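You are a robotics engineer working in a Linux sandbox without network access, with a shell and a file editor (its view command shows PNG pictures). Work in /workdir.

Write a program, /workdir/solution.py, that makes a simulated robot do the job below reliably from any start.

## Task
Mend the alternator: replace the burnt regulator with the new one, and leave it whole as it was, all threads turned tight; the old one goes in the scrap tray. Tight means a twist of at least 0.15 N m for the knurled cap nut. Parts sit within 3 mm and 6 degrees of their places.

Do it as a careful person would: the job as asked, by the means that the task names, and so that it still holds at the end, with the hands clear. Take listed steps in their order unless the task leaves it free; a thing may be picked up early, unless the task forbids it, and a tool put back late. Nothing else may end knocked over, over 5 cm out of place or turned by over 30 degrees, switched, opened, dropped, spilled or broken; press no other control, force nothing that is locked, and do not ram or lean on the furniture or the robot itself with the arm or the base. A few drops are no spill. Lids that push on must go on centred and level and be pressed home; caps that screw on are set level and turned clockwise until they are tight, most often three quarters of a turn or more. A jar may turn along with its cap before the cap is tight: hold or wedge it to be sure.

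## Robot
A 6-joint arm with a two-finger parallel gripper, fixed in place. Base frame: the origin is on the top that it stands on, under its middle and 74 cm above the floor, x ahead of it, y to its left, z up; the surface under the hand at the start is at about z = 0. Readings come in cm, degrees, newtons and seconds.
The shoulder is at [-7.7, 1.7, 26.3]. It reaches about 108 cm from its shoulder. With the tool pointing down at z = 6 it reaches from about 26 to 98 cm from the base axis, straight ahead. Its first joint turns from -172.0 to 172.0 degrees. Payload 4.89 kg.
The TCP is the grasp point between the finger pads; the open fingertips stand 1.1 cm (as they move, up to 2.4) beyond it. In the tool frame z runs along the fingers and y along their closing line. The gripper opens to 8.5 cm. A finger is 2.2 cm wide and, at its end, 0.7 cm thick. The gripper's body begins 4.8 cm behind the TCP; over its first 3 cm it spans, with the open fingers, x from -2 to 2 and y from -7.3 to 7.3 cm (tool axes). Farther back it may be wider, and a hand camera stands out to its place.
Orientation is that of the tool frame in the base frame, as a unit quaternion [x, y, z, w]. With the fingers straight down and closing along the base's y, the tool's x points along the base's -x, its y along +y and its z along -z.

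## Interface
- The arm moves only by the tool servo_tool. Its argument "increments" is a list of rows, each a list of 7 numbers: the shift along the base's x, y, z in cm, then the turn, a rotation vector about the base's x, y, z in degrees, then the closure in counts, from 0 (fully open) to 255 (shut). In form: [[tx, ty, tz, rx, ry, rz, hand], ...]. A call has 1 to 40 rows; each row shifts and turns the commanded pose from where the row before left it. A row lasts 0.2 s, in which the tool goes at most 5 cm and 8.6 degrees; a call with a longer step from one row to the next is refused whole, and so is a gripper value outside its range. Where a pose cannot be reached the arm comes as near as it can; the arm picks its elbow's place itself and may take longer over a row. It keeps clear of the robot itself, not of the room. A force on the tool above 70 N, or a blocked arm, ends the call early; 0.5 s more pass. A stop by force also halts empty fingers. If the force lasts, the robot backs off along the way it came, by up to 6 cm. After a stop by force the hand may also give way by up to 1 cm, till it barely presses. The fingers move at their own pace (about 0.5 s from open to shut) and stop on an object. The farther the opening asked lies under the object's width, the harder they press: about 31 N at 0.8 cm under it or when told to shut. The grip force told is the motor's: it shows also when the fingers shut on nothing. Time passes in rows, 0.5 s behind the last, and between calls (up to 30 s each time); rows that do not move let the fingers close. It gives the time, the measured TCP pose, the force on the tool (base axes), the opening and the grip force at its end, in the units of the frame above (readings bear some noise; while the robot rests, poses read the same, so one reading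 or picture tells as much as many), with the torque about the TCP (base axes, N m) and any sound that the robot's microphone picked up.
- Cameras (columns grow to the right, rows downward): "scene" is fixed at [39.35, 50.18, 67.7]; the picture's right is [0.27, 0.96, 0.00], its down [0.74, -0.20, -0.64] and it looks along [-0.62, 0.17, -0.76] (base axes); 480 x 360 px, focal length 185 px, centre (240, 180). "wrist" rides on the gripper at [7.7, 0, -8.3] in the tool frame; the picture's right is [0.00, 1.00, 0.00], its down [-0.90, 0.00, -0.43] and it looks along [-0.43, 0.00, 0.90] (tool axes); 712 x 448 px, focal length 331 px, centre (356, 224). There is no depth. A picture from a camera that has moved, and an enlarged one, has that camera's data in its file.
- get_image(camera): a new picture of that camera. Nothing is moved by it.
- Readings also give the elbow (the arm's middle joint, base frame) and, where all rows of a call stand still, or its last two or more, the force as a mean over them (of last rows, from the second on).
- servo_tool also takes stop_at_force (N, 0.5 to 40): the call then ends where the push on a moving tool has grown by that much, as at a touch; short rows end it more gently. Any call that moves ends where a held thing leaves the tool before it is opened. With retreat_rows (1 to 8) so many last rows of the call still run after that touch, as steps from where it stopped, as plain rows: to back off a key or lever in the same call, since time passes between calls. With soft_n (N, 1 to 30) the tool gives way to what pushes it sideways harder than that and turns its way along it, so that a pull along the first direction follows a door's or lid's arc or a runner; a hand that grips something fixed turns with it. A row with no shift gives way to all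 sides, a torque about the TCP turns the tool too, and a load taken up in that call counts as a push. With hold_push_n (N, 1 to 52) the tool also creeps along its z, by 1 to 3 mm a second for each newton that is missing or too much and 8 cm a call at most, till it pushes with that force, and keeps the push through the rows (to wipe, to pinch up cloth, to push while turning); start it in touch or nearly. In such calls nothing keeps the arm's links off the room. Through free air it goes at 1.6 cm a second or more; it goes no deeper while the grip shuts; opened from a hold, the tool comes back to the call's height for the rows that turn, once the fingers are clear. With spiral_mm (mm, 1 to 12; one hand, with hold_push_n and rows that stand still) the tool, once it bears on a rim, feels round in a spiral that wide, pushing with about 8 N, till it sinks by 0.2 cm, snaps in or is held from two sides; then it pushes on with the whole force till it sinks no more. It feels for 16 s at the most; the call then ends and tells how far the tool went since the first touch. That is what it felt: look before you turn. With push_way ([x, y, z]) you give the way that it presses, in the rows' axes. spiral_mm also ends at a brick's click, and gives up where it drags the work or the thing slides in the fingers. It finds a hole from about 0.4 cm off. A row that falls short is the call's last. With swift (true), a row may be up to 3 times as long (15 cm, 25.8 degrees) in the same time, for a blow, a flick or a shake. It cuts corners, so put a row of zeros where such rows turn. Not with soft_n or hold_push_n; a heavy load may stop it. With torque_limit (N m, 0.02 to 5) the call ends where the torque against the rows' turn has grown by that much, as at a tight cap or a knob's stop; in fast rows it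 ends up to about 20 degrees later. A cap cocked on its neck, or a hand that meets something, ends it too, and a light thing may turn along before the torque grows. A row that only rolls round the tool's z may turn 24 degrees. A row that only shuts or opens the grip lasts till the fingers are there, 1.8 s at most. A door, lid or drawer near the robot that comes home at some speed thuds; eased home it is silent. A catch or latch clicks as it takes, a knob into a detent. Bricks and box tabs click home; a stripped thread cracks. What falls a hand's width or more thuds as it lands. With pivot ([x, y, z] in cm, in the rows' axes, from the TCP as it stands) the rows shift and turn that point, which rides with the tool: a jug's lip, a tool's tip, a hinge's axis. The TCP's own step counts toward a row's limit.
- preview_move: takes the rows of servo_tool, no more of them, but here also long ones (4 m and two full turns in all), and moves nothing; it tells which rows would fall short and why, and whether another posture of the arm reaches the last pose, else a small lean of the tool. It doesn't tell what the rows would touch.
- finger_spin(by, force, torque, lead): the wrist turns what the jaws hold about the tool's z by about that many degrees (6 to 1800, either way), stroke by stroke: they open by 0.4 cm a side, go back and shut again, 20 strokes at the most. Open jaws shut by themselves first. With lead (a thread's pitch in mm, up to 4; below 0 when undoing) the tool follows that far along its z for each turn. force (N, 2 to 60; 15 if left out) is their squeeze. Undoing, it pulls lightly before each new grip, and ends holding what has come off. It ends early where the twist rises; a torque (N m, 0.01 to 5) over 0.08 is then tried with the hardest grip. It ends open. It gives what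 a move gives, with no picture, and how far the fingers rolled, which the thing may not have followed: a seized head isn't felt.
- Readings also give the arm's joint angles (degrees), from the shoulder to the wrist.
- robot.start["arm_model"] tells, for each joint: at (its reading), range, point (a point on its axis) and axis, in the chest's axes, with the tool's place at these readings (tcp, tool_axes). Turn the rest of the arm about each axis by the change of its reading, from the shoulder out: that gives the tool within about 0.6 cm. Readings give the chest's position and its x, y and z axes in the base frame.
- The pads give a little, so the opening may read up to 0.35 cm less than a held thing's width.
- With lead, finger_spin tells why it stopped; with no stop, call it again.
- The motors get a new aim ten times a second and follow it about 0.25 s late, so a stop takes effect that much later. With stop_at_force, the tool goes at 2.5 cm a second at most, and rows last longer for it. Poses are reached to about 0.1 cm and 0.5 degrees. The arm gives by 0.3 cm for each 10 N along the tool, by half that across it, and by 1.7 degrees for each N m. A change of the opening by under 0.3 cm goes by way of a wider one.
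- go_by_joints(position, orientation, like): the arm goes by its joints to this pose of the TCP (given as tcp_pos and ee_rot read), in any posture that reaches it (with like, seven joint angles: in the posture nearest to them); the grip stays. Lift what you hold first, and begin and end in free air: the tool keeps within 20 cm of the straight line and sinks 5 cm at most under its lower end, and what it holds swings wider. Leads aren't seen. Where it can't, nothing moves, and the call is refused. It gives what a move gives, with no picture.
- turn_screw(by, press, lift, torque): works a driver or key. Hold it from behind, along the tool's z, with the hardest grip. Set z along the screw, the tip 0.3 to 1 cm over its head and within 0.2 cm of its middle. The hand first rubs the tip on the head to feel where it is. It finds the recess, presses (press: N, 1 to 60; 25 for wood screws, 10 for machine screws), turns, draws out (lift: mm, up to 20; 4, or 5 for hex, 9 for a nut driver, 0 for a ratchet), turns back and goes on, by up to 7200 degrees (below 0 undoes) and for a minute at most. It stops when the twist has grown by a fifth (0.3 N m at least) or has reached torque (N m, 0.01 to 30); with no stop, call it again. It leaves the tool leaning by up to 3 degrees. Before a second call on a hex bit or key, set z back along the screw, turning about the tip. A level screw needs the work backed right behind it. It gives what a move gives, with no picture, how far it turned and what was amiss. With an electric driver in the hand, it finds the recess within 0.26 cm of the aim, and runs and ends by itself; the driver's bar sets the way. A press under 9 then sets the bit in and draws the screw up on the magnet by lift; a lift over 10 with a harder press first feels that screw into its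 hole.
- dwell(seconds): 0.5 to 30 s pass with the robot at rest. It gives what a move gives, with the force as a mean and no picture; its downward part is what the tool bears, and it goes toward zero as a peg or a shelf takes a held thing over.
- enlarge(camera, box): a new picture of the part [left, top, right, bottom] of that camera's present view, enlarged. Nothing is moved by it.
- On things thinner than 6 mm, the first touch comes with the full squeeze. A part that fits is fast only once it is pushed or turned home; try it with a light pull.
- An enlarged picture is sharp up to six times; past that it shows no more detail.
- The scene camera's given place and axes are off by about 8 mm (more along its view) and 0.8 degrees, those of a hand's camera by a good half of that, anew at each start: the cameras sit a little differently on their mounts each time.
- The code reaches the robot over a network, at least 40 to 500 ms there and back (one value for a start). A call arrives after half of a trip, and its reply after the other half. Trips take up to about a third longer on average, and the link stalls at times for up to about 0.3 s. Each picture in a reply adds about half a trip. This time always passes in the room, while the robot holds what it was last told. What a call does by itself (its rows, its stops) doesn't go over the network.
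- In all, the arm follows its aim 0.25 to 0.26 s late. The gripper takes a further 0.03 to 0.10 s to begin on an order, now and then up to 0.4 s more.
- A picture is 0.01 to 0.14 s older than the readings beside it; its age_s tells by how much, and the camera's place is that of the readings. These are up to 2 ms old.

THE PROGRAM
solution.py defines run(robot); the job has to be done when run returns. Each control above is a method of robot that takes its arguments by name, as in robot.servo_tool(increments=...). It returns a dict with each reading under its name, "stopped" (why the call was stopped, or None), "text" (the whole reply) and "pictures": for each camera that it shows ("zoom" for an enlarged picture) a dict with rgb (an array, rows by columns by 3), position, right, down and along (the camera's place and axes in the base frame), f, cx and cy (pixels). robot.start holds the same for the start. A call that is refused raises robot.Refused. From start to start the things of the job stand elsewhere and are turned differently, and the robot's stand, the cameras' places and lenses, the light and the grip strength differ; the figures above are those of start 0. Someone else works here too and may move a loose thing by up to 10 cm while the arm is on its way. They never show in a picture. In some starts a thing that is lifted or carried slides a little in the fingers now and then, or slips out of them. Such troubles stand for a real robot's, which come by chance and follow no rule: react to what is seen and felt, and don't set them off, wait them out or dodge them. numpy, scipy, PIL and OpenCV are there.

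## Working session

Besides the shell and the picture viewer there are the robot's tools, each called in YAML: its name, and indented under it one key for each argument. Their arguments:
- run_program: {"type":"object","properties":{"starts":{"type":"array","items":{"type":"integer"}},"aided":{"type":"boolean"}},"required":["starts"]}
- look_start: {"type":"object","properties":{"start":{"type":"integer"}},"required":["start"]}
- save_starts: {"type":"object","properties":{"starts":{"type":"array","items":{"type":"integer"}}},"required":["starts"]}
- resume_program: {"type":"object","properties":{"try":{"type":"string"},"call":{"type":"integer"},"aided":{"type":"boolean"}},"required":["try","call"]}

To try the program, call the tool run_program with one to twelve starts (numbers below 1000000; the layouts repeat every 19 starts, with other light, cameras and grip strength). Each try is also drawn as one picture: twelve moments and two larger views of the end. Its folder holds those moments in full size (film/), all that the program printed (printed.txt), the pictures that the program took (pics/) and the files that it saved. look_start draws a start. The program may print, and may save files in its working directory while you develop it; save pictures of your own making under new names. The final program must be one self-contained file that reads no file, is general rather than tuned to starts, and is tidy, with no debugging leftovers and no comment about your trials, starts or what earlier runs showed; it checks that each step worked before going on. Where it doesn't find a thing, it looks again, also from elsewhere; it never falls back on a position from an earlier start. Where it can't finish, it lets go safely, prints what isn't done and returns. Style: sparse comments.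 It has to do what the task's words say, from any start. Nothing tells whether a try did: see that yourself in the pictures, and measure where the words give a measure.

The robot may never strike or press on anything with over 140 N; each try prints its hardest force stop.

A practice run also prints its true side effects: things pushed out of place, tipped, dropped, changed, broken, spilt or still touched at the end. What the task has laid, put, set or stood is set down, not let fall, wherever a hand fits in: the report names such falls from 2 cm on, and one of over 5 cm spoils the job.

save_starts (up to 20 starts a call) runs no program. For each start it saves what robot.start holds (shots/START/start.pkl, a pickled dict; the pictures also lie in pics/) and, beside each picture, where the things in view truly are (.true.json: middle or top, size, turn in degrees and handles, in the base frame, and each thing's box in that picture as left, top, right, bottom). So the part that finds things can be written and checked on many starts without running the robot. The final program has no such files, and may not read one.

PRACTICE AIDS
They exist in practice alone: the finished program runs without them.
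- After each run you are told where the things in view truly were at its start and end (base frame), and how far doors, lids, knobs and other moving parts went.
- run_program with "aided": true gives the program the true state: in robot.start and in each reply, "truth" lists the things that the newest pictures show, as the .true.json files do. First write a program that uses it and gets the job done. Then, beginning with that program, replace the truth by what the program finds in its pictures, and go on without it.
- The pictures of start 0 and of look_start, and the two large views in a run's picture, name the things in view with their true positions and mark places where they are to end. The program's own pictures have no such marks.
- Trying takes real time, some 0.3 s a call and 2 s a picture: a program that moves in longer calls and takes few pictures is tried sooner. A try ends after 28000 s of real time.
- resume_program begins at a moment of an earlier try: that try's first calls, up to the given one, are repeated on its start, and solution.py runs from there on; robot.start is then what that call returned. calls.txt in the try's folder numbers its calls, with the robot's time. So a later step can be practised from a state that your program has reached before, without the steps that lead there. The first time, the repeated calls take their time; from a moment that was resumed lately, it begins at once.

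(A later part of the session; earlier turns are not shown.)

```bash
cd /workdir && ls && wc -l src/*.py && cat build.py sub.py && cat src/p1.py src/p2.py
```

```text
build.py
cal_test.py
cal_test2.py
dev.py
ld.py
lg.sh
lib0.py
mont.py
pics
runs
shots
solution.py
src
start0
sub.py
t1.py
t2.py
t3.py
t4.py
t5.py
t6.py
t7.py
t8.py
t9.py
tab.py
tmp
   73 src/dbg.py
  126 src/p1.py
  196 src/p2.py
  291 src/p3.py
  282 src/p4.py
   99 src/p5.py
  491 src/p6.py
   40 src/x1.py
   25 src/x2.py
   29 src/x3.py
 1652 total
import sys,glob
s=''.join(open(f).read() for f in sorted(glob.glob('/workdir/src/p?.py')))
for extra in sys.argv[1:]: s+=open(f'/workdir/src/{extra}.py').read()
compile(s,'solution.py','exec')
open('/workdir/solution.py','w').write(s); print(s.count('\n'),'lines')
def sub(f,a,b):
    f='/workdir/src/'+f+'.py'; s=open(f).read(); assert s.count(a)==1,(f,s.count(a),a); open(f,'w').write(s.replace(a,b))
"""Replace the burnt regulator of an alternator. Lengths in cm, angles in degrees, poses as 4x4 matrices."""
from contextlib import suppress
from functools import cached_property
from itertools import combinations, product
from typing import NamedTuple

import cv2
import numpy as np
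from numpy.linalg import inv, norm
from scipy import ndimage
from scipy.optimize import least_squares
from scipy.spatial import cKDTree
from scipy.spatial.distance import cdist
from scipy.spatial.transform import Rotation

X, Y, Z = np.eye(3)


class Trouble(Exception):
    """A step did not work."""


class NoWay(Trouble):
    """The arm cannot get there."""


class Dropped(Trouble):
    """The held part has left the fingers."""


# ---------------------------------------------------------------- geometry

def shift(x, y, z):
    T = np.eye(4)
    T[:3, 3] = x, y, z
    return T


def turn(rotvec):
    T = np.eye(4)
    T[:3, :3] = cv2.Rodrigues(np.radians(np.asarray(rotvec, float)))[0]
    return T


def flat(x, y, z, yaw=0.0):
    return shift(x, y, z) @ turn(yaw * Z)


def pointing_down(x, y, z, yaw):
    return flat(x, y, z, yaw) @ turn(180 * Y)


def nudge(six):
    return shift(*six[:3]) @ turn(six[3:])


def raised(T, by):
    return shift(0, 0, by) @ T


def backed(T, by):
    return T @ shift(0, 0, -by)


def moved_to(T, point):
    return shift(*(point - T[:3, 3])) @ T


def apply(T, points):
    return np.asarray(points, float) @ T[:3, :3].T + T[:3, 3]


def rotvec_of(T):
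    return Rotation.from_matrix(T[:3, :3]).as_rotvec(degrees=True)


def blend(A, B, share):
    return moved_to(turn(share * rotvec_of(B @ inv(A))) @ A, A[:3, 3] + share * (B[:3, 3] - A[:3, 3]))


def gap(A, B):
    return norm(A[:3, 3] - B[:3, 3])


def unit(v):
    return v / np.maximum(norm(v, axis=-1, keepdims=True), 1e-9)


def bearing(v):
    return np.degrees(np.arctan2(v[1], v[0]))


def heading(angle):
    return np.array([np.cos(np.radians(angle)), np.sin(np.radians(angle))])


def wrap(angle):
    return (angle + 180) % 360 - 180


def between(a, b):
    return np.degrees(np.arctan2(norm(np.cross(a, b)), np.dot(a, b)))


def swing(a, b):
    """The shortest turn that takes direction a to direction b."""
    axis = np.cross(a, b)
    return turn(between(a, b) * (unit(axis) if norm(axis) > 1e-8 else X))


def tilt_of(T):
    return between(T[:3, 2], Z)


def ring(radius, z, centre=(0, 0), n=72):
    return np.c_[centre + radius * heading(np.arange(n) * 360 / n).T, np.full(n, z)]


def corners(xs, ys, zs):
    return np.array(list(product(xs, ys, zs)), float)


def rounded(half_x, half_y, radius, z):
    arc = ring(radius, z, n=24) @ turn(7.5 * Z)[:3, :3]
    return arc + np.sign(arc) * [half_x - radius, half_y - radius, 0]


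# ---------------------------------------------------------------- the arm

FULL_OPENING = 8.5
ROLL_LIMIT = 171
MAX_ROWS = 40


def fingertip(opening):
    """How far the fingertips stand beyond the TCP."""
    return np.sqrt(5.715 ** 2 - (opening / 2 - 0.55) ** 2) - 3.29


def hand_boxes(opening):
    h, tip = opening / 2, fingertip(opening)
    one_side = [corners((-1.1, 1.1), (h, h + 0.7), (tip - 3.75, tip)),
                corners((-0.8, 0.8), (h + 0.7, h + 1.45), (tip - 4, tip - 1.3)),
                np.r_[corners((-1.4, 1.4), (h + 0.5, h + 2.2), (tip - 3.9,)),
                      corners((-2, 2), (h - 0.1, h + 2.2), (tip - 4.6,)),
                      corners((-2, 2), (0.4, 3), (-6,))],
                np.r_[corners((-1.4, 1.4), (h + 1.5, h + 3.6), (tip - 4.2,)),
                      corners((-1.4, 1.4), (2, h / 2 + 5.6), (-6,))]]
    return one_side + [box * [1, -1, 1] for box in one_side] + [corners((-2.2, 2.2), (-3.8, 3.8), (-6, -4.8))]


def stays_above(T, opening):
    """Whether the hand at this pose keeps above z = 0 without leaning too far."""
    if between(T[:3, 2], -Z) > 56:
        return False
    camera = corners((5, 11), (-3, 3), [-6.5])
    return apply(T, np.concatenate(hand_boxes(opening) + [camera]))[:, 2].min() > -0.12


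class Grasp(NamedTuple):
    """The tool's pose in a part's frame, and the side that is up when the part is put down from it.
    A part can be fitted only from a grasp with no flaw."""
    tool: np.ndarray
    width: float
    up: np.ndarray = Z
    flaw: float = 0


class Arm:
    def __init__(self, robot):
        self.robot = robot
        self.reading = robot.start
        self.aim = self.pose
        self.samples = 1
        self.opening_asked = FULL_OPENING
        model = robot.start["arm_model"]
        points, axes = np.array(model["point"]), np.array(model["axis"])
        self.foot = points[0, :2] + robot.start["chest position"][:2]
        self.hand_length = (model["tcp"] - points[5]) @ axes[6]
        wrist = model["tcp"] - self.hand_length * axes[6]
        self.side_step = (wrist - points[0]) @ axes[1]
        self.wrist_length = (points[4] - wrist) @ axes[5]

    @property
    def pose(self):
        T = shift(*self.reading["tcp_pos"])
        T[:3, :3] = Rotation.from_quat(self.reading["ee_rot"]).as_matrix()
        return T

    @property
    def opening(self):
        return self.reading["gripper_width"]

    def wrist(self, T):
        """The wrist's centre, the shoulder's axis and the tool's x at no roll."""
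        centre = T[:3, 3] - self.hand_length * T[:3, 2]
        out = centre[:2] - self.foot
        pan = bearing(out) - np.degrees(np.arcsin(min(1, self.side_step / norm(out))))
        across = np.r_[heading(pan + 90), 0]
        return centre, across, unit(np.cross(across, T[:3, 2]))

    def roll(self, T):
        back = self.wrist(T)[2]
        return np.degrees(np.arctan2(-back @ T[:3, 1], back @ T[:3, 0]))

    def rolled(self, T, roll):
        return T @ turn((roll - self.roll(T)) * Z)

    def radius(self, T):
        return norm(self.wrist(T)[0][:2] - self.foot)

    def in_range(self, T):
        return abs(self.roll(T)) < ROLL_LIMIT and 29 < self.radius(T) < 90

    def reaches(self, *poses):
        if not all(map(self.in_range, poses)):
            return False
        way = [self.aim]
        for T in poses:
            way += self.arc(way[-1], T, np.linspace(0.25, 1, 4))
        try:
            return not self.robot.preview_move(increments=self.rows(way[1:])).get("would fall short")
        except self.robot.Refused:
            return False

    def balls(self, T, opening):
        """The hand and the wrist as rows of x, y, z and radius."""
        h, tip = opening / 2, fingertip(opening)
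        side = np.array([[0.7, h + 0.35, tip - 0.4, 0.45], [-0.7, h + 0.35, tip - 0.4, 0.45],
                         [0.5, h + 0.7, tip - 2, 0.75], [-0.5, h + 0.7, tip - 2, 0.75],
                         [0, h + 1.4, tip - 5, 1.8], [0, h / 2 + 3.3, -6, 2.1]])
        body = np.array([[0, 0, -8.5, 3.8], [0, 0, -13, 4.2], [0, 0, -18, 4.6], [8, 0, -9.2, 2.7], [5, 0, -12, 2]])
        hand = np.r_[side, side * [1, -1, 1, 1], body]
        centre, across, back = self.wrist(T)
        knuckle = centre + self.wrist_length * back
        joints = [centre, knuckle, knuckle - across * self.side_step / 2, knuckle - across * self.side_step]
        return np.r_[np.c_[apply(T, hand[:, :3]), hand[:, 3]], np.c_[joints, np.full(4, 6.5)]]

    def arc(self, A, B, shares):
        """Poses from A to B that go round the base and keep the wrist's roll in range."""
        a, b = A[:2, 3] - self.foot, B[:2, 3] - self.foot
        roll_a, roll_b = self.roll(A), self.roll(B)
        poses = []
        for s in shares:
            xy = self.foot + (norm(a) + s * (norm(b) - norm(a))) * heading(bearing(a) + s * wrap(bearing(b) - bearing(a)))
            leaning = swing(A[:3, 2], (1 - s) * A[:3, 2] + s * B[:3, 2]) @ A
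            T = moved_to(leaning, np.r_[xy, (1 - s) * A[2, 3] + s * B[2, 3]])
            poses.append(self.rolled(T, roll_a + s * (roll_b - roll_a)))
        return poses

    def rows(self, poses):
        closure = float(np.clip(255 * (1 - self.opening_asked / FULL_OPENING), 0, 255))
        return [[*(B[:3, 3] - A[:3, 3]).tolist(), *rotvec_of(B @ inv(A)).tolist(), closure]
                for A, B in zip([self.aim] + poses, poses)]

    def send(self, poses, **options):
        """Runs one row a pose. Tells whether the tool got to the last one."""
        holding = self.opening_asked == 0 and self.opening > 0.5
        self.reading = self.robot.servo_tool(increments=self.rows(poses), **options)
        stopped = self.reading["stopped"] or ""
        arrived = not stopped and "out of reach" not in self.reading["text"]
        if arrived:
            self.aim = poses[-1]
            if not options and norm(self.reading["wrist_force"]) < 2.5:
                # The commanded pose is not reported; the readings scatter about it.
                self.samples += 1
                self.aim = blend(self.aim, self.pose, max(1 / self.samples, 0.2))
        elif "row's line" in stopped:
            nearest = min([self.aim] + poses, key=lambda T: gap(T, self.pose))
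            way = unit(poses[-1][:3, 3] - self.aim[:3, 3])
            self.aim = shift(*way * ((self.pose - nearest)[:3, 3] @ way)) @ nearest
        else:
            self.aim, self.samples = self.pose, 1
        if gap(self.aim, self.pose) > 0.6:
            self.aim, self.samples = self.pose, 1
        if "left the tool" in stopped or (holding and self.opening < 0.5):
            raise Dropped("a part slipped out of the fingers")
        return arrived

    def follow(self, way, step=3.0, **options):
        """Goes through these poses, setting off and arriving gently."""
        way = [self.aim] + list(way)
        lengths = [max(gap(A, B) / step, norm(rotvec_of(B @ inv(A))) / 8, 1e-6) for A, B in zip(way, way[1:])]
        marks = np.r_[0, np.cumsum(lengths)]
        paces = np.ones(int(np.ceil(marks[-1])))
        if marks[-1] * step > 1 and step > 1:
            paces = np.r_[0.3, 0.65, paces[1:], 0.7, 0.35]
        places = np.interp(np.cumsum(paces) / paces.sum() * marks[-1], marks, np.arange(len(way)))
        legs = np.minimum(places.astype(int), len(way) - 2)
        poses = [blend(way[i], way[i + 1], s - i) for i, s in zip(legs, places)]
        return all(self.send(poses[i:i + MAX_ROWS], **options) for i in range(0, len(poses), MAX_ROWS))

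    def move(self, T, step=3.0):
        return self.follow([T], step)

    def feel(self, T, force, step=0.12):
        """Creeps toward T. Tells whether something was touched on the way."""
        return not self.follow([T], step, stop_at_force=force)

    def settle(self, T):
        """Goes to T and takes out what the motors leave of the sideways error."""
        self.move(T, 1.5)
        for _ in range(2):
            miss = (T - self.pose)[:2, 3]
            if norm(miss) < 0.06:
                break
            self.move(shift(*0.6 * miss, 0) @ self.aim)

    def grip(self, opening):
        self.opening_asked = opening
        self.reading = self.robot.servo_tool(increments=[[0.0] * 6 + self.rows([self.aim])[0][6:]])

    def spin(self, **how):
        self.reading = self.robot.finger_spin(**how)
        self.aim, self.samples = self.pose, 1
        self.opening_asked = 0 if self.reading["grip_force"] > 3 else self.opening
        return self.reading["stopped"] or ""

    def force(self):
        self.reading = self.robot.dwell(seconds=0.6)
        return np.array(self.reading.get("mean force", self.reading["wrist_force"]))
```

```bash
cd /workdir && cat src/p3.py src/p4.py
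```

```text
# ---------------------------------------------------------------- pictures

BENCH_TINT = np.array([0.82, 1.0, 0.81], np.float32)


def camera_pose(picture):
    T = shift(*picture["position"])
    T[:3, :3] = Rotation.from_matrix(np.c_[picture["right"], picture["down"], picture["along"]]).as_matrix()
    return T


def white_balance(picture):
    """Gains that give the bench's paint its own tint, whatever the camera's cast."""
    rgb = picture["rgb"].reshape(-1, 3).astype(np.float32)
    tint = rgb / np.maximum(rgb[:, 1:2], 1)
    green = (rgb[:, 1] > 40) & (tint[:, [0, 2]].max(1) < 0.96) & (tint.min(1) > 0.6)
    return BENCH_TINT / np.median(tint[green], axis=0) if green.mean() > 0.02 else np.ones(3, np.float32)


def fill(image, pixels, value=1):
    hull = cv2.convexHull(np.round(np.clip(pixels, -1e4, 1e4) * 16).astype(np.int32))
    cv2.fillConvexPoly(image, hull, value, shift=4)


class View:
    def __init__(self, picture, pose, gains, tool=None, opening=None):
        self.pose, self.tool, self.opening = pose, tool, opening
        self.f = picture["f"]
        self.centre = np.array([picture["cx"], picture["cy"]]) - 0.5
        rgb = cv2.GaussianBlur(picture["rgb"].astype(np.float32), (0, 0), 0.7) * gains
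        self.r, self.g, self.b = cv2.split(rgb)
        self.size = np.array(self.r.shape[::-1])
        self.masks = {}

    @property
    def eye(self):
        return self.pose[:3, 3]

    def project(self, points):
        q = (points - self.eye) @ self.pose[:3, :3]
        return q[..., :2] / np.maximum(q[..., 2:], 0.1) * self.f + self.centre

    def scale(self, point):
        """Pixels to a cm at this point."""
        return self.f / max((point - self.eye) @ self.pose[:3, 2], 1)

    def ray(self, pixel):
        return unit(self.pose[:3, :3] @ np.r_[(pixel - self.centre) / self.f, 1])

    def at_height(self, pixel, z):
        ray = self.ray(pixel)
        return self.eye + ray * (z - self.eye[2]) / min(ray[2], -1e-3)

    def sample(self, image, pixels):
        at = [pixels[..., 1], pixels[..., 0]]
        return ndimage.map_coordinates(np.asarray(image, np.float32), at, order=1)

    def share(self, image, points):
        """The mean of an image over those of the points that are in sight."""
        pixels = self.project(points)
        return self.sample(image * self.open, pixels).sum() / max(self.sample(self.open, pixels).sum(), 1)

    def in_sight(self, points):
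        return self.sample(self.open, self.project(points)).mean()

    @cached_property
    def open(self):
        """The pixels that the hand does not cover."""
        hand = np.zeros(self.r.shape, np.uint8)
        if self.tool is not None:
            for box in hand_boxes(self.opening):
                fill(hand, self.project(apply(self.tool, box)))
            hand = cv2.dilate(hand, np.ones((3, 3), np.uint8), iterations=round(self.f / 110))
        return hand == 0

    def hide(self, points):
        hidden = np.zeros(self.r.shape, np.uint8)
        fill(hidden, self.project(points))
        self.open = self.open & (hidden == 0)

    def level(self, name):
        """An image that is higher inside a thing of this colour than around it."""
        r, g, b = self.r, self.g, self.b
        return {"red": lambda: r - np.maximum(g, b), "blue": lambda: b - (r + g) / 2, "yellow": lambda: g - b,
                "brown": lambda: 2 * (r - g) - abs(g - b), "grey": lambda: 2 * (r - g),
                "white": lambda: r, "dark": lambda: -(r + g + b) / 3}[name]()

    def mask(self, name):
        if name not in self.masks:
            r, g, b = self.r, self.g, self.b
            rules = {
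                "red": lambda: (r > 1.45 * np.maximum(g, b)) & (r - g > 22) & (abs(g - b) < 0.3 * (r - g)),
                "reddish": lambda: (r > 1.35 * g) & (r - g > 18) & (g - b < 0.9 * (r - g)) & (b - g < 0.3 * (r - g)),
                "blue": lambda: (b > 1.4 * r) & (b > 1.15 * g) & (b - r > 15),
                "brown": lambda: (r > 1.21 * g) & (r < 1.75 * g) & (r - g > 5) & (g > b - 2) & (g - b < r - g),
                "yellow": lambda: (r > 1.1 * g) & (g > 1.5 * b) & (r < 1.7 * g) & (r > 40),
                "bench": lambda: (r < 0.94 * g) & (b < 0.93 * g) & (r > 0.68 * g) & (b > 0.66 * g) & (g > 28),
                "grey": lambda: (r > 0.93 * g) & (r < 1.25 * g + 3) & (b > 0.72 * g - 3) & (b < 1.3 * g + 3)}
            self.masks[name] = rules[name]() & self.open
        return self.masks[name]

    def blobs(self, colour, bridge=1):
        """The outlines of the patches of this colour, each with its middle and area."""
        mask = cv2.morphologyEx(self.mask(colour).astype(np.uint8), cv2.MORPH_OPEN, np.ones((2, 2), np.uint8), anchor=(0, 0))
        mask &= self.mask(colour)
        labels, _ = ndimage.label(cv2.dilate(mask, np.ones((3, 3), np.uint8), iterations=bridge))
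        found = []
        for n, box in enumerate(ndimage.find_objects(labels), 1):
            rows, columns = np.nonzero((labels[box] == n) & self.mask(colour)[box])
            if len(rows) >= 10:
                hull = cv2.convexHull(np.c_[columns + box[1].start, rows + box[0].start].astype(np.float32))
                m = cv2.moments(hull)
                if m["m00"] > 0:
                    area = m["m00"] + cv2.arcLength(hull, True) / 2
                    found.append((hull[:, 0], np.array([m["m10"], m["m01"]]) / m["m00"], area))
        return found

    def true_area(self, area, point):
        """The cross-section of a thing at this point that covers so many pixels."""
        return area / self.scale(point) ** 2 * (unit(point - self.eye) @ self.pose[:3, 2])


class Outline:
    """A convex piece of a part: a solid, or a mark that shows from the side it faces."""

    def __init__(self, points, colour, facing=None, weight=1.0):
        self.points, self.colour, self.facing, self.weight = points, colour, facing, weight

    def shows(self, view, T, least=0.25):
        if self.facing is None:
            return True
        return unit(view.eye - apply(T, self.points.mean(0))) @ T[:3, :3] @ self.facing > least

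    def rim(self, view, T):
        """Points spread round the outline as this view has it, and their outward normals in the picture."""
        pixels = view.project(apply(T, self.points))
        order = cv2.convexHull(pixels.astype(np.float32), returnPoints=False)[:, 0]
        order = np.r_[order, order[0]]
        sides = np.diff(pixels[order], axis=0)
        marks = np.r_[0, np.cumsum(norm(sides, axis=1))]
        count = int(np.clip(marks[-1] / 3, 16, 200))
        at = (np.arange(count) + 0.5) / count * marks[-1]
        points = np.stack([np.interp(at, marks, self.points[order, k]) for k in range(3)], 1)
        along = unit(sides[np.searchsorted(marks, at) - 1])
        return points, along[:, ::-1] * [1, -1]


def match_edges(view, outlines, T, reach):
    """Seeks each outline's edge within reach. Gives model points, normals, edge pixels and weights."""
    span = max(reach * view.scale(T[:3, 3]), 2.5)
    offsets = np.arange(-np.ceil(span) - 1, np.ceil(span) + 1.1, 0.5)
    solids = {o: cv2.convexHull(view.project(apply(T, o.points)).astype(np.float32))
              for o in outlines if o.facing is None}
    matches = []
    for outline in outlines:
        if not outline.weight or not outline.shows(view, T):
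            continue
        points, normals = outline.rim(view, T)
        pixels = view.project(apply(T, points))
        keep = view.sample(view.open, pixels) > 0.99
        for other, hull in solids.items():
            if outline in solids and other is not outline:
                keep &= [cv2.pointPolygonTest(hull, p, True) < -1 for p in pixels.tolist()]
        points, normals, pixels = points[keep], normals[keep], pixels[keep]
        lines = pixels[:, None] + offsets[:, None] * normals[:, None]
        profile, clear = view.sample(view.level(outline.colour), lines), view.sample(view.open, lines) > 0.99
        fall = (profile[:, :-2] - profile[:, 2:]) * (clear[:, :-2] & clear[:, 2:])
        best = 1 + np.argmax((fall * np.exp(-0.5 * (offsets[1:-1] / span) ** 2))[:, 1:-1], axis=1)
        before, peak, after = (fall[np.arange(len(best)), best + k] for k in (-1, 0, 1))
        fine = np.clip(0.25 * (after - before) / np.maximum(2 * peak - before - after, 1e-3), -0.5, 0.5)
        edges = pixels + (offsets[best + 1] + fine)[:, None] * normals
        matches.append((points, normals, edges, outline.weight * np.clip(peak / 3 - 0.4, 0, 1)))
    return [np.concatenate(column) for column in zip(*matches)]


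def edge_misses(view, T, match):
    """How far the edges lie from the model, in units of what is normal for a good fit."""
    points, normals, edges, _ = match
    return ((view.project(apply(T, points)) - edges) * normals).sum(1) / (0.3 + 0.02 * view.scale(T[:3, 3]))


def softened(misses):
    return np.sign(misses) * np.sqrt(np.log1p(misses ** 2))


def fit_edges(views, outlines, T, slack, pivot=None, reach=0.5):
    """Refines a pose. slack tells how far it may be off, along and about the pivot's axes.
    Gives the pose and the share of the outline that was found where it belongs."""
    pivot = shift(*T[:3, 3]) if pivot is None else pivot
    rest = inv(pivot) @ T

    def posed(x):
        return pivot @ nudge(x * slack) @ rest

    def cost(x):
        return np.concatenate([x * 2] + [softened(edge_misses(v, posed(x), m) / blur) * m[3] * np.sqrt(blur)
                                         for v, m in zip(views, matches)])

    x = np.zeros(6)
    for span in np.geomspace(reach, 0.08, 4):
        blur = max(1, span / 0.1)
        matches = [match_edges(v, outlines, posed(x), span) for v in views]
        x = least_squares(cost, x, max_nfev=15).x
    good = np.concatenate([(abs(edge_misses(v, posed(x), m)) < 2.2) & (m[3] > 0.2) for v, m in zip(views, matches)])
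    return posed(x), good.sum() / max(len(good), 25)


class Eyes:
    def __init__(self, robot, arm):
        self.robot, self.arm = robot, arm
        first = robot.start["pictures"]
        self.mount = inv(arm.pose) @ camera_pose(first["wrist"])
        self.gains = {name: white_balance(first[name]) for name in ("scene", "wrist")}
        self.plain = {name: View(first[name], camera_pose(first[name]), self.gains[name]) for name in self.gains}

    def picture(self, camera, pose, points):
        """A picture, enlarged about these points if there are any."""
        if points is not None:
            plain = self.plain[camera]
            plain.pose = pose
            pixels = plain.project(points)
            half = np.clip((np.ptp(pixels, axis=0) / plain.size).max(), 0.25, 1) * plain.size / 2
            middle = np.clip((pixels.min(0) + pixels.max(0)) / 2, half, plain.size - half)
            if half[0] < 0.45 * plain.size[0]:
                box = np.round(np.r_[middle - half, middle + half]).astype(int).tolist()
                return self.robot.enlarge(camera=camera, box=box)["pictures"]["zoom"]
        return self.robot.get_image(camera=camera)["pictures"][camera]

    def scene(self, points=None):
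        pose = self.plain["scene"].pose
        return View(self.picture("scene", pose, points), pose, self.gains["scene"])

    def look(self, points=None, balance=False):
        tool = self.arm.pose
        picture = self.picture("wrist", tool @ self.mount, points)
        if balance:
            self.gains["wrist"] = white_balance(picture)
        return View(picture, tool @ self.mount, self.gains["wrist"], tool, self.arm.opening)

    def aim_at(self, point, yaw, height, slant):
        """A pose of the tool, pointing down, from which the camera sees this point at such a slant."""
        T = pointing_down(0, 0, height, yaw)
        camera = T @ self.mount
        sight = np.r_[np.tan(np.radians(slant)) * heading(yaw), -1]
        spot = camera[:3, 3] + sight * (point[2] - camera[2, 3]) / sight[2]
        return shift(*(point - spot)[:2], 0) @ T

    def calibrate(self, views, site, outlines, places):
        """Finds the camera's true place on the hand together with the pose of a fixed site,
        from views of things that stand at known places of that site."""
        mount = self.mount

        def posed(x):
            self.mount = mount @ nudge(x[:6])
            for view in views:
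                view.pose = view.tool @ self.mount
            return site @ flat(x[6], x[7], 0, x[8])

        def rough(x):
            T = posed(x)
            return np.concatenate([x[:6] * 2] + [view.project(apply(T @ place, middle)) - pixel
                                                 for view, place, pixel in sightings])

        def fine(x):
            T = posed(x)
            return np.concatenate([x[:6] * 4] + [softened(edge_misses(view, T @ place, m) / 2) * m[3]
                                                 for (view, place, _), m in zip(sightings, matches)])

        points = outlines[0].points
        middle = (points.min(0) + points.max(0)) / 2
        sightings = []
        for view, place in product(views, places):
            point = apply(site @ place, middle)
            if view.in_sight(apply(site @ place, points * [1.6, 1.6, 1])) > 0.97:
                sightings += [(view, place, pixel) for _, pixel, area in view.blobs(outlines[0].colour)
                              if norm(view.at_height(pixel, point[2]) - point) < 3.5 and 2.8 < view.true_area(area, point) < 7.5]
        if len(sightings) < 7:
            raise Trouble("the cap nuts were not seen from enough sides")
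        x = least_squares(rough, np.zeros(9), loss="soft_l1", f_scale=2).x
        for reach in (0.4, 0.2):
            T = posed(x)
            matches = [match_edges(view, outlines, T @ place, reach) for view, place, _ in sightings]
            x = least_squares(fine, x, max_nfev=20).x
        T = posed(x)
        misses = np.concatenate([edge_misses(view, T @ place, m) for (view, place, _), m in zip(sightings, matches)])
        if np.median(abs(misses)) > 1.5:
            self.mount = mount
            raise Trouble("the views of the cap nuts do not agree")
        return T

# ---------------------------------------------------------------- the parts

# The alternator's frame: x along its studs, y toward the B+ tube, z up from the bench.
STUDS = (-4.2, 4.2)
TUBE = (0, 3.1)
BODY_RADIUS, BODY_BOTTOM, BODY_TOP, COVER_TOP, THREAD_START = 5.6, 5.0, 11.0, 14.1, 14.7
REGULATOR_SEAT = shift(0, -2.9, BODY_TOP)
COVER_SEAT = shift(0, 0, BODY_TOP)
NUT_SEATS = [shift(x, 0, COVER_TOP) for x in STUDS]
TRAY_FLOOR, PLATE_TOP, PLATE_HALF = 0.4, 0.6, 7.5

RESTING = np.array([1, 1, 0, 0, 0, 15])
ANYHOW = np.array([1, 1, 1, 20, 20, 20])
ON_THREAD = np.array([0, 0, 1, 0, 0, 0])


class Part:
    """A loose thing. Its frame lies under its middle; pose is where it was last known."""
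    round = False
    least_support, least_agreement = 0.6, 0
    twins = [np.eye(4)]
    flips = [np.eye(4)]
    ups = [(0, Z)]

    def __init__(self, name, colour, outlines, handle=None, width=None, yaws=()):
        self.name, self.colour, self.outlines = name, colour, outlines
        self.grasps = [Grasp(pointing_down(*handle, yaw), width) for yaw in yaws]
        self.hull = np.concatenate([o.points for o in outlines if o.facing is None])
        self.middle = (outlines[0].points.min(0) + outlines[0].points.max(0)) / 2
        self.radius = norm(self.hull[:, :2], axis=1).max()
        skin = np.linspace(self.hull, np.roll(self.hull, 1, axis=0), 14).reshape(-1, 3)
        self.skin = skin[np.unique(np.round(skin / 0.7), axis=0, return_index=True)[1]]
        self.pose = None

    @property
    def centre(self):
        return apply(self.pose, self.middle)

    def surroundings(self, T):
        return apply(T, self.hull + 1.2 * unit(self.hull - self.middle))

    def turned(self, T, turns):
        return [T @ shift(*self.middle) @ R @ shift(*-self.middle) for R in turns]

    def resting(self, T, up):
        """The pose tipped till this direction of the part is upward, and let down onto the bench."""
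        T = self.turned(T, [swing(up, T[2, :3])])[0]
        return raised(T, -apply(T, self.hull)[:, 2].min())

    def settled(self, T):
        """A measured pose, freed of its noise where the part lies flat on one side."""
        if self.round:
            T = T @ turn(bearing(T[2]) * Z)
        for _, up in self.ups:
            if between(up, T[2, :3]) < 5:
                rest = self.resting(T, up)
                height = (apply(T, self.middle) - apply(rest, self.middle))[2]
                return raised(rest, height) if height > 0.2 else rest
        return T

    def agreement(self, view, T):
        return 1

    def confirm(self, views, guesses, slack=RESTING):
        """The best fit from these guesses, if it is a good one."""
        best, best_merit = None, 0
        for guess in guesses:
            spins = self.round and tilt_of(guess) < 5
            T, support = fit_edges(views, self.outlines, guess, slack * [1, 1, 1, 1, 1, not spins],
                                   shift(*apply(guess, self.middle)))
            agreement = np.mean([self.agreement(view, T) for view in views])
            seen = max(view.in_sight(apply(T, self.hull)) for view in views)
            if support > self.least_support and agreement > self.least_agreement and seen > 0.6:
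                if support + agreement > best_merit:
                    best, best_merit = T, support + agreement
        return best

    def sightings(self, view, floor):
        """The poses at which this view shows such a part upright. floor tells the height under a pixel."""
        fits = [self.confirm([view], self.turned(T, self.twins)) for T in self.guesses(view, floor)]
        return [T for T in fits if T is not None]

    def traces(self, view, floor):
        """Points at which such a part may lie in some other way."""
        return []

    def solve(self, views, space):
        """The pose of a part that lies anyhow among these points, from views of several sides."""
        votes = sum(v.sample(self.landmark_map(v, v.scale(space.mean(0))), v.project(space)) for v in views)
        spot, turns = space[votes.argmax()], self.attitudes()

        def placed(points):
            return spot + (points - self.landmark) @ turns.transpose(0, 2, 1)

        guesses = []
        for R in turns[np.argsort(-sum(self.likeness(view, placed) for view in views))[:300]]:
            T = shift(*spot - R @ self.landmark)
            T[:3, :3] = R
            if all((tilt_of(inv(U) @ T) if self.round else norm(rotvec_of(inv(U) @ T))) > 15 for U in guesses):
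                guesses += self.turned(T, self.flips)
        T = self.confirm(views, [self.pose] + guesses[:4 * len(self.flips)], ANYHOW)
        return None if T is None else self.settled(T)


class SmallPart(Part):
    least_agreement = 0.72

    @property
    def landmark(self):
        return self.middle

    def patches(self, view, floor):
        for _, pixel, area in view.blobs(self.colour, bridge=round(view.f / 160)):
            point = view.at_height(pixel, floor(view, pixel) + self.middle[2])
            yield point, view.true_area(area, point) / self.area

    def traces(self, view, floor):
        return [point for point, size in self.patches(view, floor) if 0.4 < size < 4]

    def guesses(self, view, floor):
        for point, size in self.patches(view, floor):
            if 0.55 < size < 2:
                poses = [flat(*point, yaw) @ shift(*-self.middle) for yaw in range(0, 1 if self.round else 180, 10)]
                best = max(poses, key=lambda T: self.agreement(view, T))
                if self.agreement(view, best) > 0.4:
                    yield best

    def agreement(self, view, T):
        """How well the pixels of the part's colour agree with the part at this pose, from 0 to 1."""
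        drawn, near = np.zeros((2, *view.r.shape), np.uint8)
        for outline in self.outlines:
            if outline.shows(view, T, least=0):
                fill(drawn, view.project(apply(T, outline.points)), 1 if outline.colour in (self.colour, "dark") else 2)
        fill(near, view.project(apply(T, self.middle + 1.4 * (self.hull - self.middle))))
        seen, drawn = view.mask(self.colour) & (near > 0), drawn * view.open
        wrong = (seen != (drawn == 1)).sum()
        return 1 - (wrong + 1) / ((seen | (drawn > 0)).sum() + 1)

    def silhouette(self, view):
        image = np.zeros(view.r.shape, np.uint8)
        for hull, _, _ in view.blobs(self.colour, bridge=3):
            fill(image, hull)
        return image > 0

    def landmark_map(self, view, scale):
        return cv2.GaussianBlur(self.silhouette(view).astype(np.float32), (0, 0), 0.5 * self.radius * scale)

    def attitudes(self):
        return Rotation.random(8000, random_state=0).as_matrix()

    def likeness(self, view, placed):
        outside = ndimage.distance_transform_edt(~self.silhouette(view) & view.open)
        return -np.sqrt(view.sample(outside, view.project(placed(self.skin)))).mean(1)

    def pinches_along(self, axis, width):
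        """Makeshift grasps that close along this axis, from all round it."""
        rests = [(rank, up, self.resting(np.eye(4), up)) for rank, up in self.ups if abs(up @ axis) < 0.1]
        for angle, yaw, bite in product(range(0, 360, 18), (0, 180), (0.55, 0.2)):
            T = backed(shift(*self.middle) @ swing(Y, axis) @ turn(angle * Y) @ turn(yaw * Z), fingertip(width) - bite)
            for rank, up, rest in rests:
                if stays_above(rest @ T, width):
                    yield Grasp(T, width, up, flaw=20 * rank + between(T[:3, 2], -up) / 30 + 4 * (1 - bite))
                    break


class Nut(SmallPart):
    round = True
    area = 4.3
    flips = [np.eye(4), turn(180 * X)]
    ups = [(0, Z)] + [(1, side) for side in ring(1, 0, n=24)] + [(2, -Z)]

    def __init__(self):
        outlines = [Outline(np.r_[ring(1.06, 0), ring(1.06, 1.47), ring(0.95, 1.6)], "red"),
                    Outline(ring(0.9, 0), "yellow", -Z)]
        super().__init__("cap nut", "red", outlines, (0, 0, 2.65), 2.2, range(0, 360, 30))

    def pinches(self):
        across = [grasp for axis in ring(1, 0, n=24)[:12] for grasp in self.pinches_along(axis, 2.2)]
        return [*across, *self.pinches_along(Z, 1.6)]


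class Regulator(SmallPart):
    area = 10
    twins = [np.eye(4), turn(180 * Z)]
    flips = [turn(roll * X) @ turn(yaw * Z) for roll in (0, 90, 180, 270) for yaw in (0, 180)]
    ups = [(0, Z), (1, Y), (2, -Z), (2, X), (2, -X)]

    def __init__(self, name, colour, scorched):
        layers = ((0.06, 0), (0, 0.06), (0, 2.14), (0.06, 2.2))
        outlines = [Outline(np.concatenate([rounded(2.19 - c, 0.9 - c, 0.25 - c, z) for c, z in layers]), colour),
                    Outline(corners((-0.59, 0.59), (0.8, 1.44), (0.09, 2.08)), colour),
                    Outline(corners((-1, 1), (-0.7, 0.7), (2.2,)), "white", Z, weight=not scorched)]
        outlines += [Outline(ring(0.285, 2.2, (x, 0), 24), "dark", Z) for x in (-1.5, 1.5)]
        super().__init__(name, colour, outlines, (0, 0, 2.6), 4.4, (90, -90))
        self.least_agreement = 0.5 if scorched else 0.82

    def pinches(self):
        return [*self.pinches_along(X, 4.4), *self.pinches_along(Z, 2.2)]


class WidePart(Part):
    def patches(self, view, yaws):
        """Poses on the bench at which the part's top covers a grey patch with none around it."""
        cell, top = 0.4, 2 * self.middle[2]
        axis = np.arange(-50, 50, cell)
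        ground = np.dstack(np.meshgrid(axis + view.eye[0], axis + view.eye[1], top))
        pixels = view.project(ground)
        grey, bench = (view.sample(view.mask(name), pixels) for name in ("grey", "bench"))
        scores = []
        for yaw in yaws:
            inside = np.zeros((51, 51), np.uint8)
            fill(inside, apply(turn(yaw * Z), self.hull)[:, :2] / cell + 25)
            around = cv2.dilate(inside, cv2.getStructuringElement(cv2.MORPH_ELLIPSE, (9, 9))) - inside
            inside, around = inside / inside.sum(), around / around.sum()
            scores.append(cv2.filter2D(grey, -1, inside - around / 2) + cv2.filter2D(bench, -1, around / 2) - 0.5)
        best = np.max(scores, axis=0)
        peaks = np.argwhere((best == ndimage.maximum_filter(best, 21)) & (best > 0.4))
        return [flat(*ground[i, j, :2], 0, yaws[np.argmax([s[i, j] for s in scores])]) for i, j in peaks[:12]]


class Tray(WidePart):
    least_support = 0.74

    def __init__(self):
        rim = rounded(6, 5, 1, 2.8)
        outlines = [Outline(np.r_[rounded(6, 5, 1, 0), rim], "grey", weight=0), Outline(rim, "grey", Z)]
        super().__init__("scrap tray", "grey", outlines)

    def guesses(self, view, floor):
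        return [fit_edges([view], self.outlines, T, RESTING, reach=1)[0] for T in self.patches(view, range(0, 180, 10))]


class Cover(WidePart):
    """It is known by its round edge and its white lettering, which is its landmark."""
    least_agreement = 0.7
    landmark = np.array([-0.18, 0.89, 3.1])

    def __init__(self):
        outlines = [Outline(np.r_[ring(5.49, 0), ring(5.48, 2.98), ring(5.37, 3.1)], "dark"),
                    Outline(np.r_[ring(1.2, 3.1, TUBE), ring(1.2, 5.1, TUBE), ring(1.03, 5.3, TUBE)], "dark"),
                    Outline(ring(0.787, 5.3, TUBE), "dark", Z, weight=1.5)]
        super().__init__("cover", "grey", outlines, (*TUBE, 5.75), 2.4, (0, 180))

    def pinches(self):
        return [Grasp(backed(pointing_down(*TUBE, 4.4, yaw) @ turn(lean * Y), 1.8), 2.4, flaw=1 + abs(lean) / 30)
                for yaw, lean in product(range(0, 360, 30), (-25, 0, 25))]

    def letters(self, view, T):
        """The points round the middle of the top that are far brighter than the rest."""
        points = np.concatenate([ring(r, 3.1, n=int(70 * r)) for r in np.arange(0.1, 1.8, 0.1)])
        light = view.sample(view.g * view.open, view.project(apply(T, points)))
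        return points[light > max(1.5 * np.median(light), (light.max() + np.median(light)) / 2)]

    def agreement(self, view, T):
        letters = self.letters(view, T)
        return (abs(letters[:, :2] - (0, 0.9)) < (0.8, 0.5)).all(1).sum() / (len(letters) + 3)

    def guesses(self, view, floor):
        for T in self.patches(view, [0]):
            T = fit_edges([view], self.outlines[:1], T, RESTING * [1, 1, 1, 1, 1, 0], reach=1)[0]
            yield T @ turn((bearing(self.letters(view, T).sum(0)) - bearing(self.landmark)) * Z)

    def traces(self, view, floor):
        return [apply(T, self.landmark) for T in [self.pose] + self.patches(view, [0])]

    def landmark_map(self, view, scale):
        light = np.log(view.g + 8)
        strokes = cv2.morphologyEx(light, cv2.MORPH_TOPHAT, np.ones((3, 3), np.uint8), iterations=int(0.3 * scale) + 1)
        return cv2.GaussianBlur(strokes ** 2 * view.mask("grey"), (0, 0), 0.35 * scale)

    def attitudes(self):
        turns = Rotation.random(60000, random_state=0).as_matrix()
        return turns[turns[:, 2, 2] > 0.55]

    def likeness(self, view, placed):
        def light(*circle):
            return view.sample(np.log(view.g + 8), view.project(placed(ring(*circle, n=32))))

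        edge, bore = light(5.85, 3.1) - light(5.1, 3.1), light(1, 5.3, TUBE) - light(0.55, 5.3, TUBE)
        return np.clip(edge, 0, 0.6).mean(1) + 0.3 * np.clip(bore, -0.4, 0.4).mean(1)
```

```bash
cd /workdir && cat src/p5.py
```

```text
def nut_pairs(view, tolerance):
    """Frames of the alternator as pairs of red patches suggest them, the likeliest first."""
    spots = [(view.at_height(pixel, COVER_TOP + 0.8), area) for _, pixel, area in view.blobs("red")]
    spots = [point for point, area in spots if 2 < view.true_area(area, point) < 9]
    pairs = []
    for a, b in combinations(spots, 2):
        site = flat(*(a + b)[:2] / 2, 0, bearing(b - a))
        miss = abs(norm(b - a) - np.ptp(STUDS))
        cover = view.share(view.mask("grey") & (view.g < 130), apply(site, ring(2.2, COVER_TOP)))
        plate = view.share(view.mask("yellow"), apply(site, np.r_[ring(6.7, 0.5), corners((-6, 6), (-6, 6), [0.5] * 9)]))
        if miss < tolerance and cover > 0.4:
            pairs.append((miss - cover - 5 * min(plate, 0.2), site))
    return [site for _, site in sorted(pairs, key=lambda pair: pair[0])]


# ---------------------------------------------------------------- the bench

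TALLEST = 28.0


def offsets(balls, columns, margin):
    """For each ball and each column about them: how far it is to the side, and how far the ball is above it."""
    reach = balls[:, 3:] + margin
    low, high = (balls[:, :2] - reach).min(0), (balls[:, :2] + reach).max(0)
    columns = columns[((columns[:, :2] > low) & (columns[:, :2] < high)).all(1)]
    return cdist(balls[:, :2], columns[:, :2]), balls[:, 2:3] - columns[:, 2]


def room_round(balls, columns, margin):
    aside, above = offsets(balls, columns, margin)
    return np.hypot(aside, np.maximum(above, 0)).min(1, initial=99) - balls[:, 3]


class Bench:
    """What is in the hand's way, as columns: rows of x, y and top. What was never seen counts as tall."""

    def __init__(self, site, views, parts):
        self.site, self.parts = site, parts
        axis = np.arange(-60, 61)
        self.clutter = apply(site, corners(axis, axis, [TALLEST]))
        for view in views:
            self.carve(view)
        self.clear(site, 11.5)
        axis = np.linspace(-PLATE_HALF, PLATE_HALF, 21)
        plate, body = corners(axis, axis, [PLATE_TOP - 0.1]), corners(axis, axis, [BODY_TOP])
        stand = [plate, ring(3, BODY_BOTTOM)] + [ring(0.8, 6.4, 6.6 * heading(angle), 12) for angle in (30, 150, 270)]
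        body = [body[norm(body[:, :2], axis=1) < BODY_RADIUS], ring(BODY_RADIUS, BODY_TOP)]
        posts = [ring(0.5, 15, (x, 0), 8) for x in STUDS] + [ring(0.5, 15.5, TUBE, 8), ring(0.5, 13.6, n=8)]
        self.alternator = apply(site, np.concatenate(stand + body + posts))

    def carve(self, view):
        """Takes away all through which this view shows the bare bench. Chips in the paint count as bare."""
        labels, _ = ndimage.label(~view.mask("bench"))
        bare = view.mask("bench") | (np.bincount(labels.ravel()) < (2.5 * view.f / view.eye[2]) ** 2)[labels]
        for z in np.arange(0, min(TALLEST, view.eye[2] - 5), 1.5):
            higher = np.flatnonzero(self.clutter[:, 2] > z)
            points = np.c_[self.clutter[higher, :2], np.full(len(higher), z)]
            self.clutter[higher[view.sample(bare, view.project(points)) > 0.99], 2] = z
        self.clutter = self.clutter[self.clutter[:, 2] > 0]

    def clear(self, T, radius):
        self.clutter = self.clutter[norm(self.clutter[:, :2] - T[:2, 3], axis=1) > radius]

    def mark(self, T, radius):
        self.clutter = np.r_[self.clutter, ring(radius, T[2, 3], T[:2, 3], 24)]

    def known(self, but):
        parts = [apply(part.pose, part.skin) for part in self.parts if part.pose is not None and part is not but]
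        return np.concatenate([self.alternator] + parts)

    def columns(self, but):
        return np.r_[self.clutter, self.known(but)]

    def blocks(self, balls, but):
        """Whether these balls meet a known thing. There is room under the alternator's body."""
        known = self.known(but)
        high, low = balls[balls[:, 2] + balls[:, 3] > BODY_BOTTOM], known[known[:, 2] < BODY_TOP - 1]
        return room_round(high, known, 0).min() < 0 or room_round(balls, low, 0).min() < 0

    def crowding(self, balls, but, margin=3.0):
        room = room_round(balls, self.columns(but), margin)
        return (np.maximum(1 - room / margin, 0) ** 2).sum() + 10 * np.maximum(-room, 0).sum()

    def lift(self, balls, but, margin=2.0):
        """How far these balls must rise to be clear of everything."""
        aside, above = offsets(balls, self.columns(but), margin)
        depth = (balls[:, 3:] + margin) ** 2 - aside ** 2
        over_bench = (margin + balls[:, 3] - balls[:, 2]).max(initial=0)
        return (np.sqrt(depth[depth > 0]) - above[depth > 0]).max(initial=over_bench)

    def free_spots(self, part, start):
        """Bare places for a part, with room for the hand and not far from start, the best first."""
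        spots = apply(self.site, np.concatenate([ring(r, 0, n=36) for r in range(12, 32, 2)]))
        room = cKDTree(self.columns(part)[:, :2]).query(spots[:, :2])[0] - part.radius
        walls = cKDTree(self.clutter[self.clutter[:, 2] > 8, :2]).query(spots[:, :2])[0]
        merit = np.minimum(room, 6) + 0.5 * np.minimum(walls, 14) - 0.15 * norm((spots - start)[:, :2], axis=1)
        return [spots[i] for i in np.argsort(-merit) if room[i] > 1.5]
```

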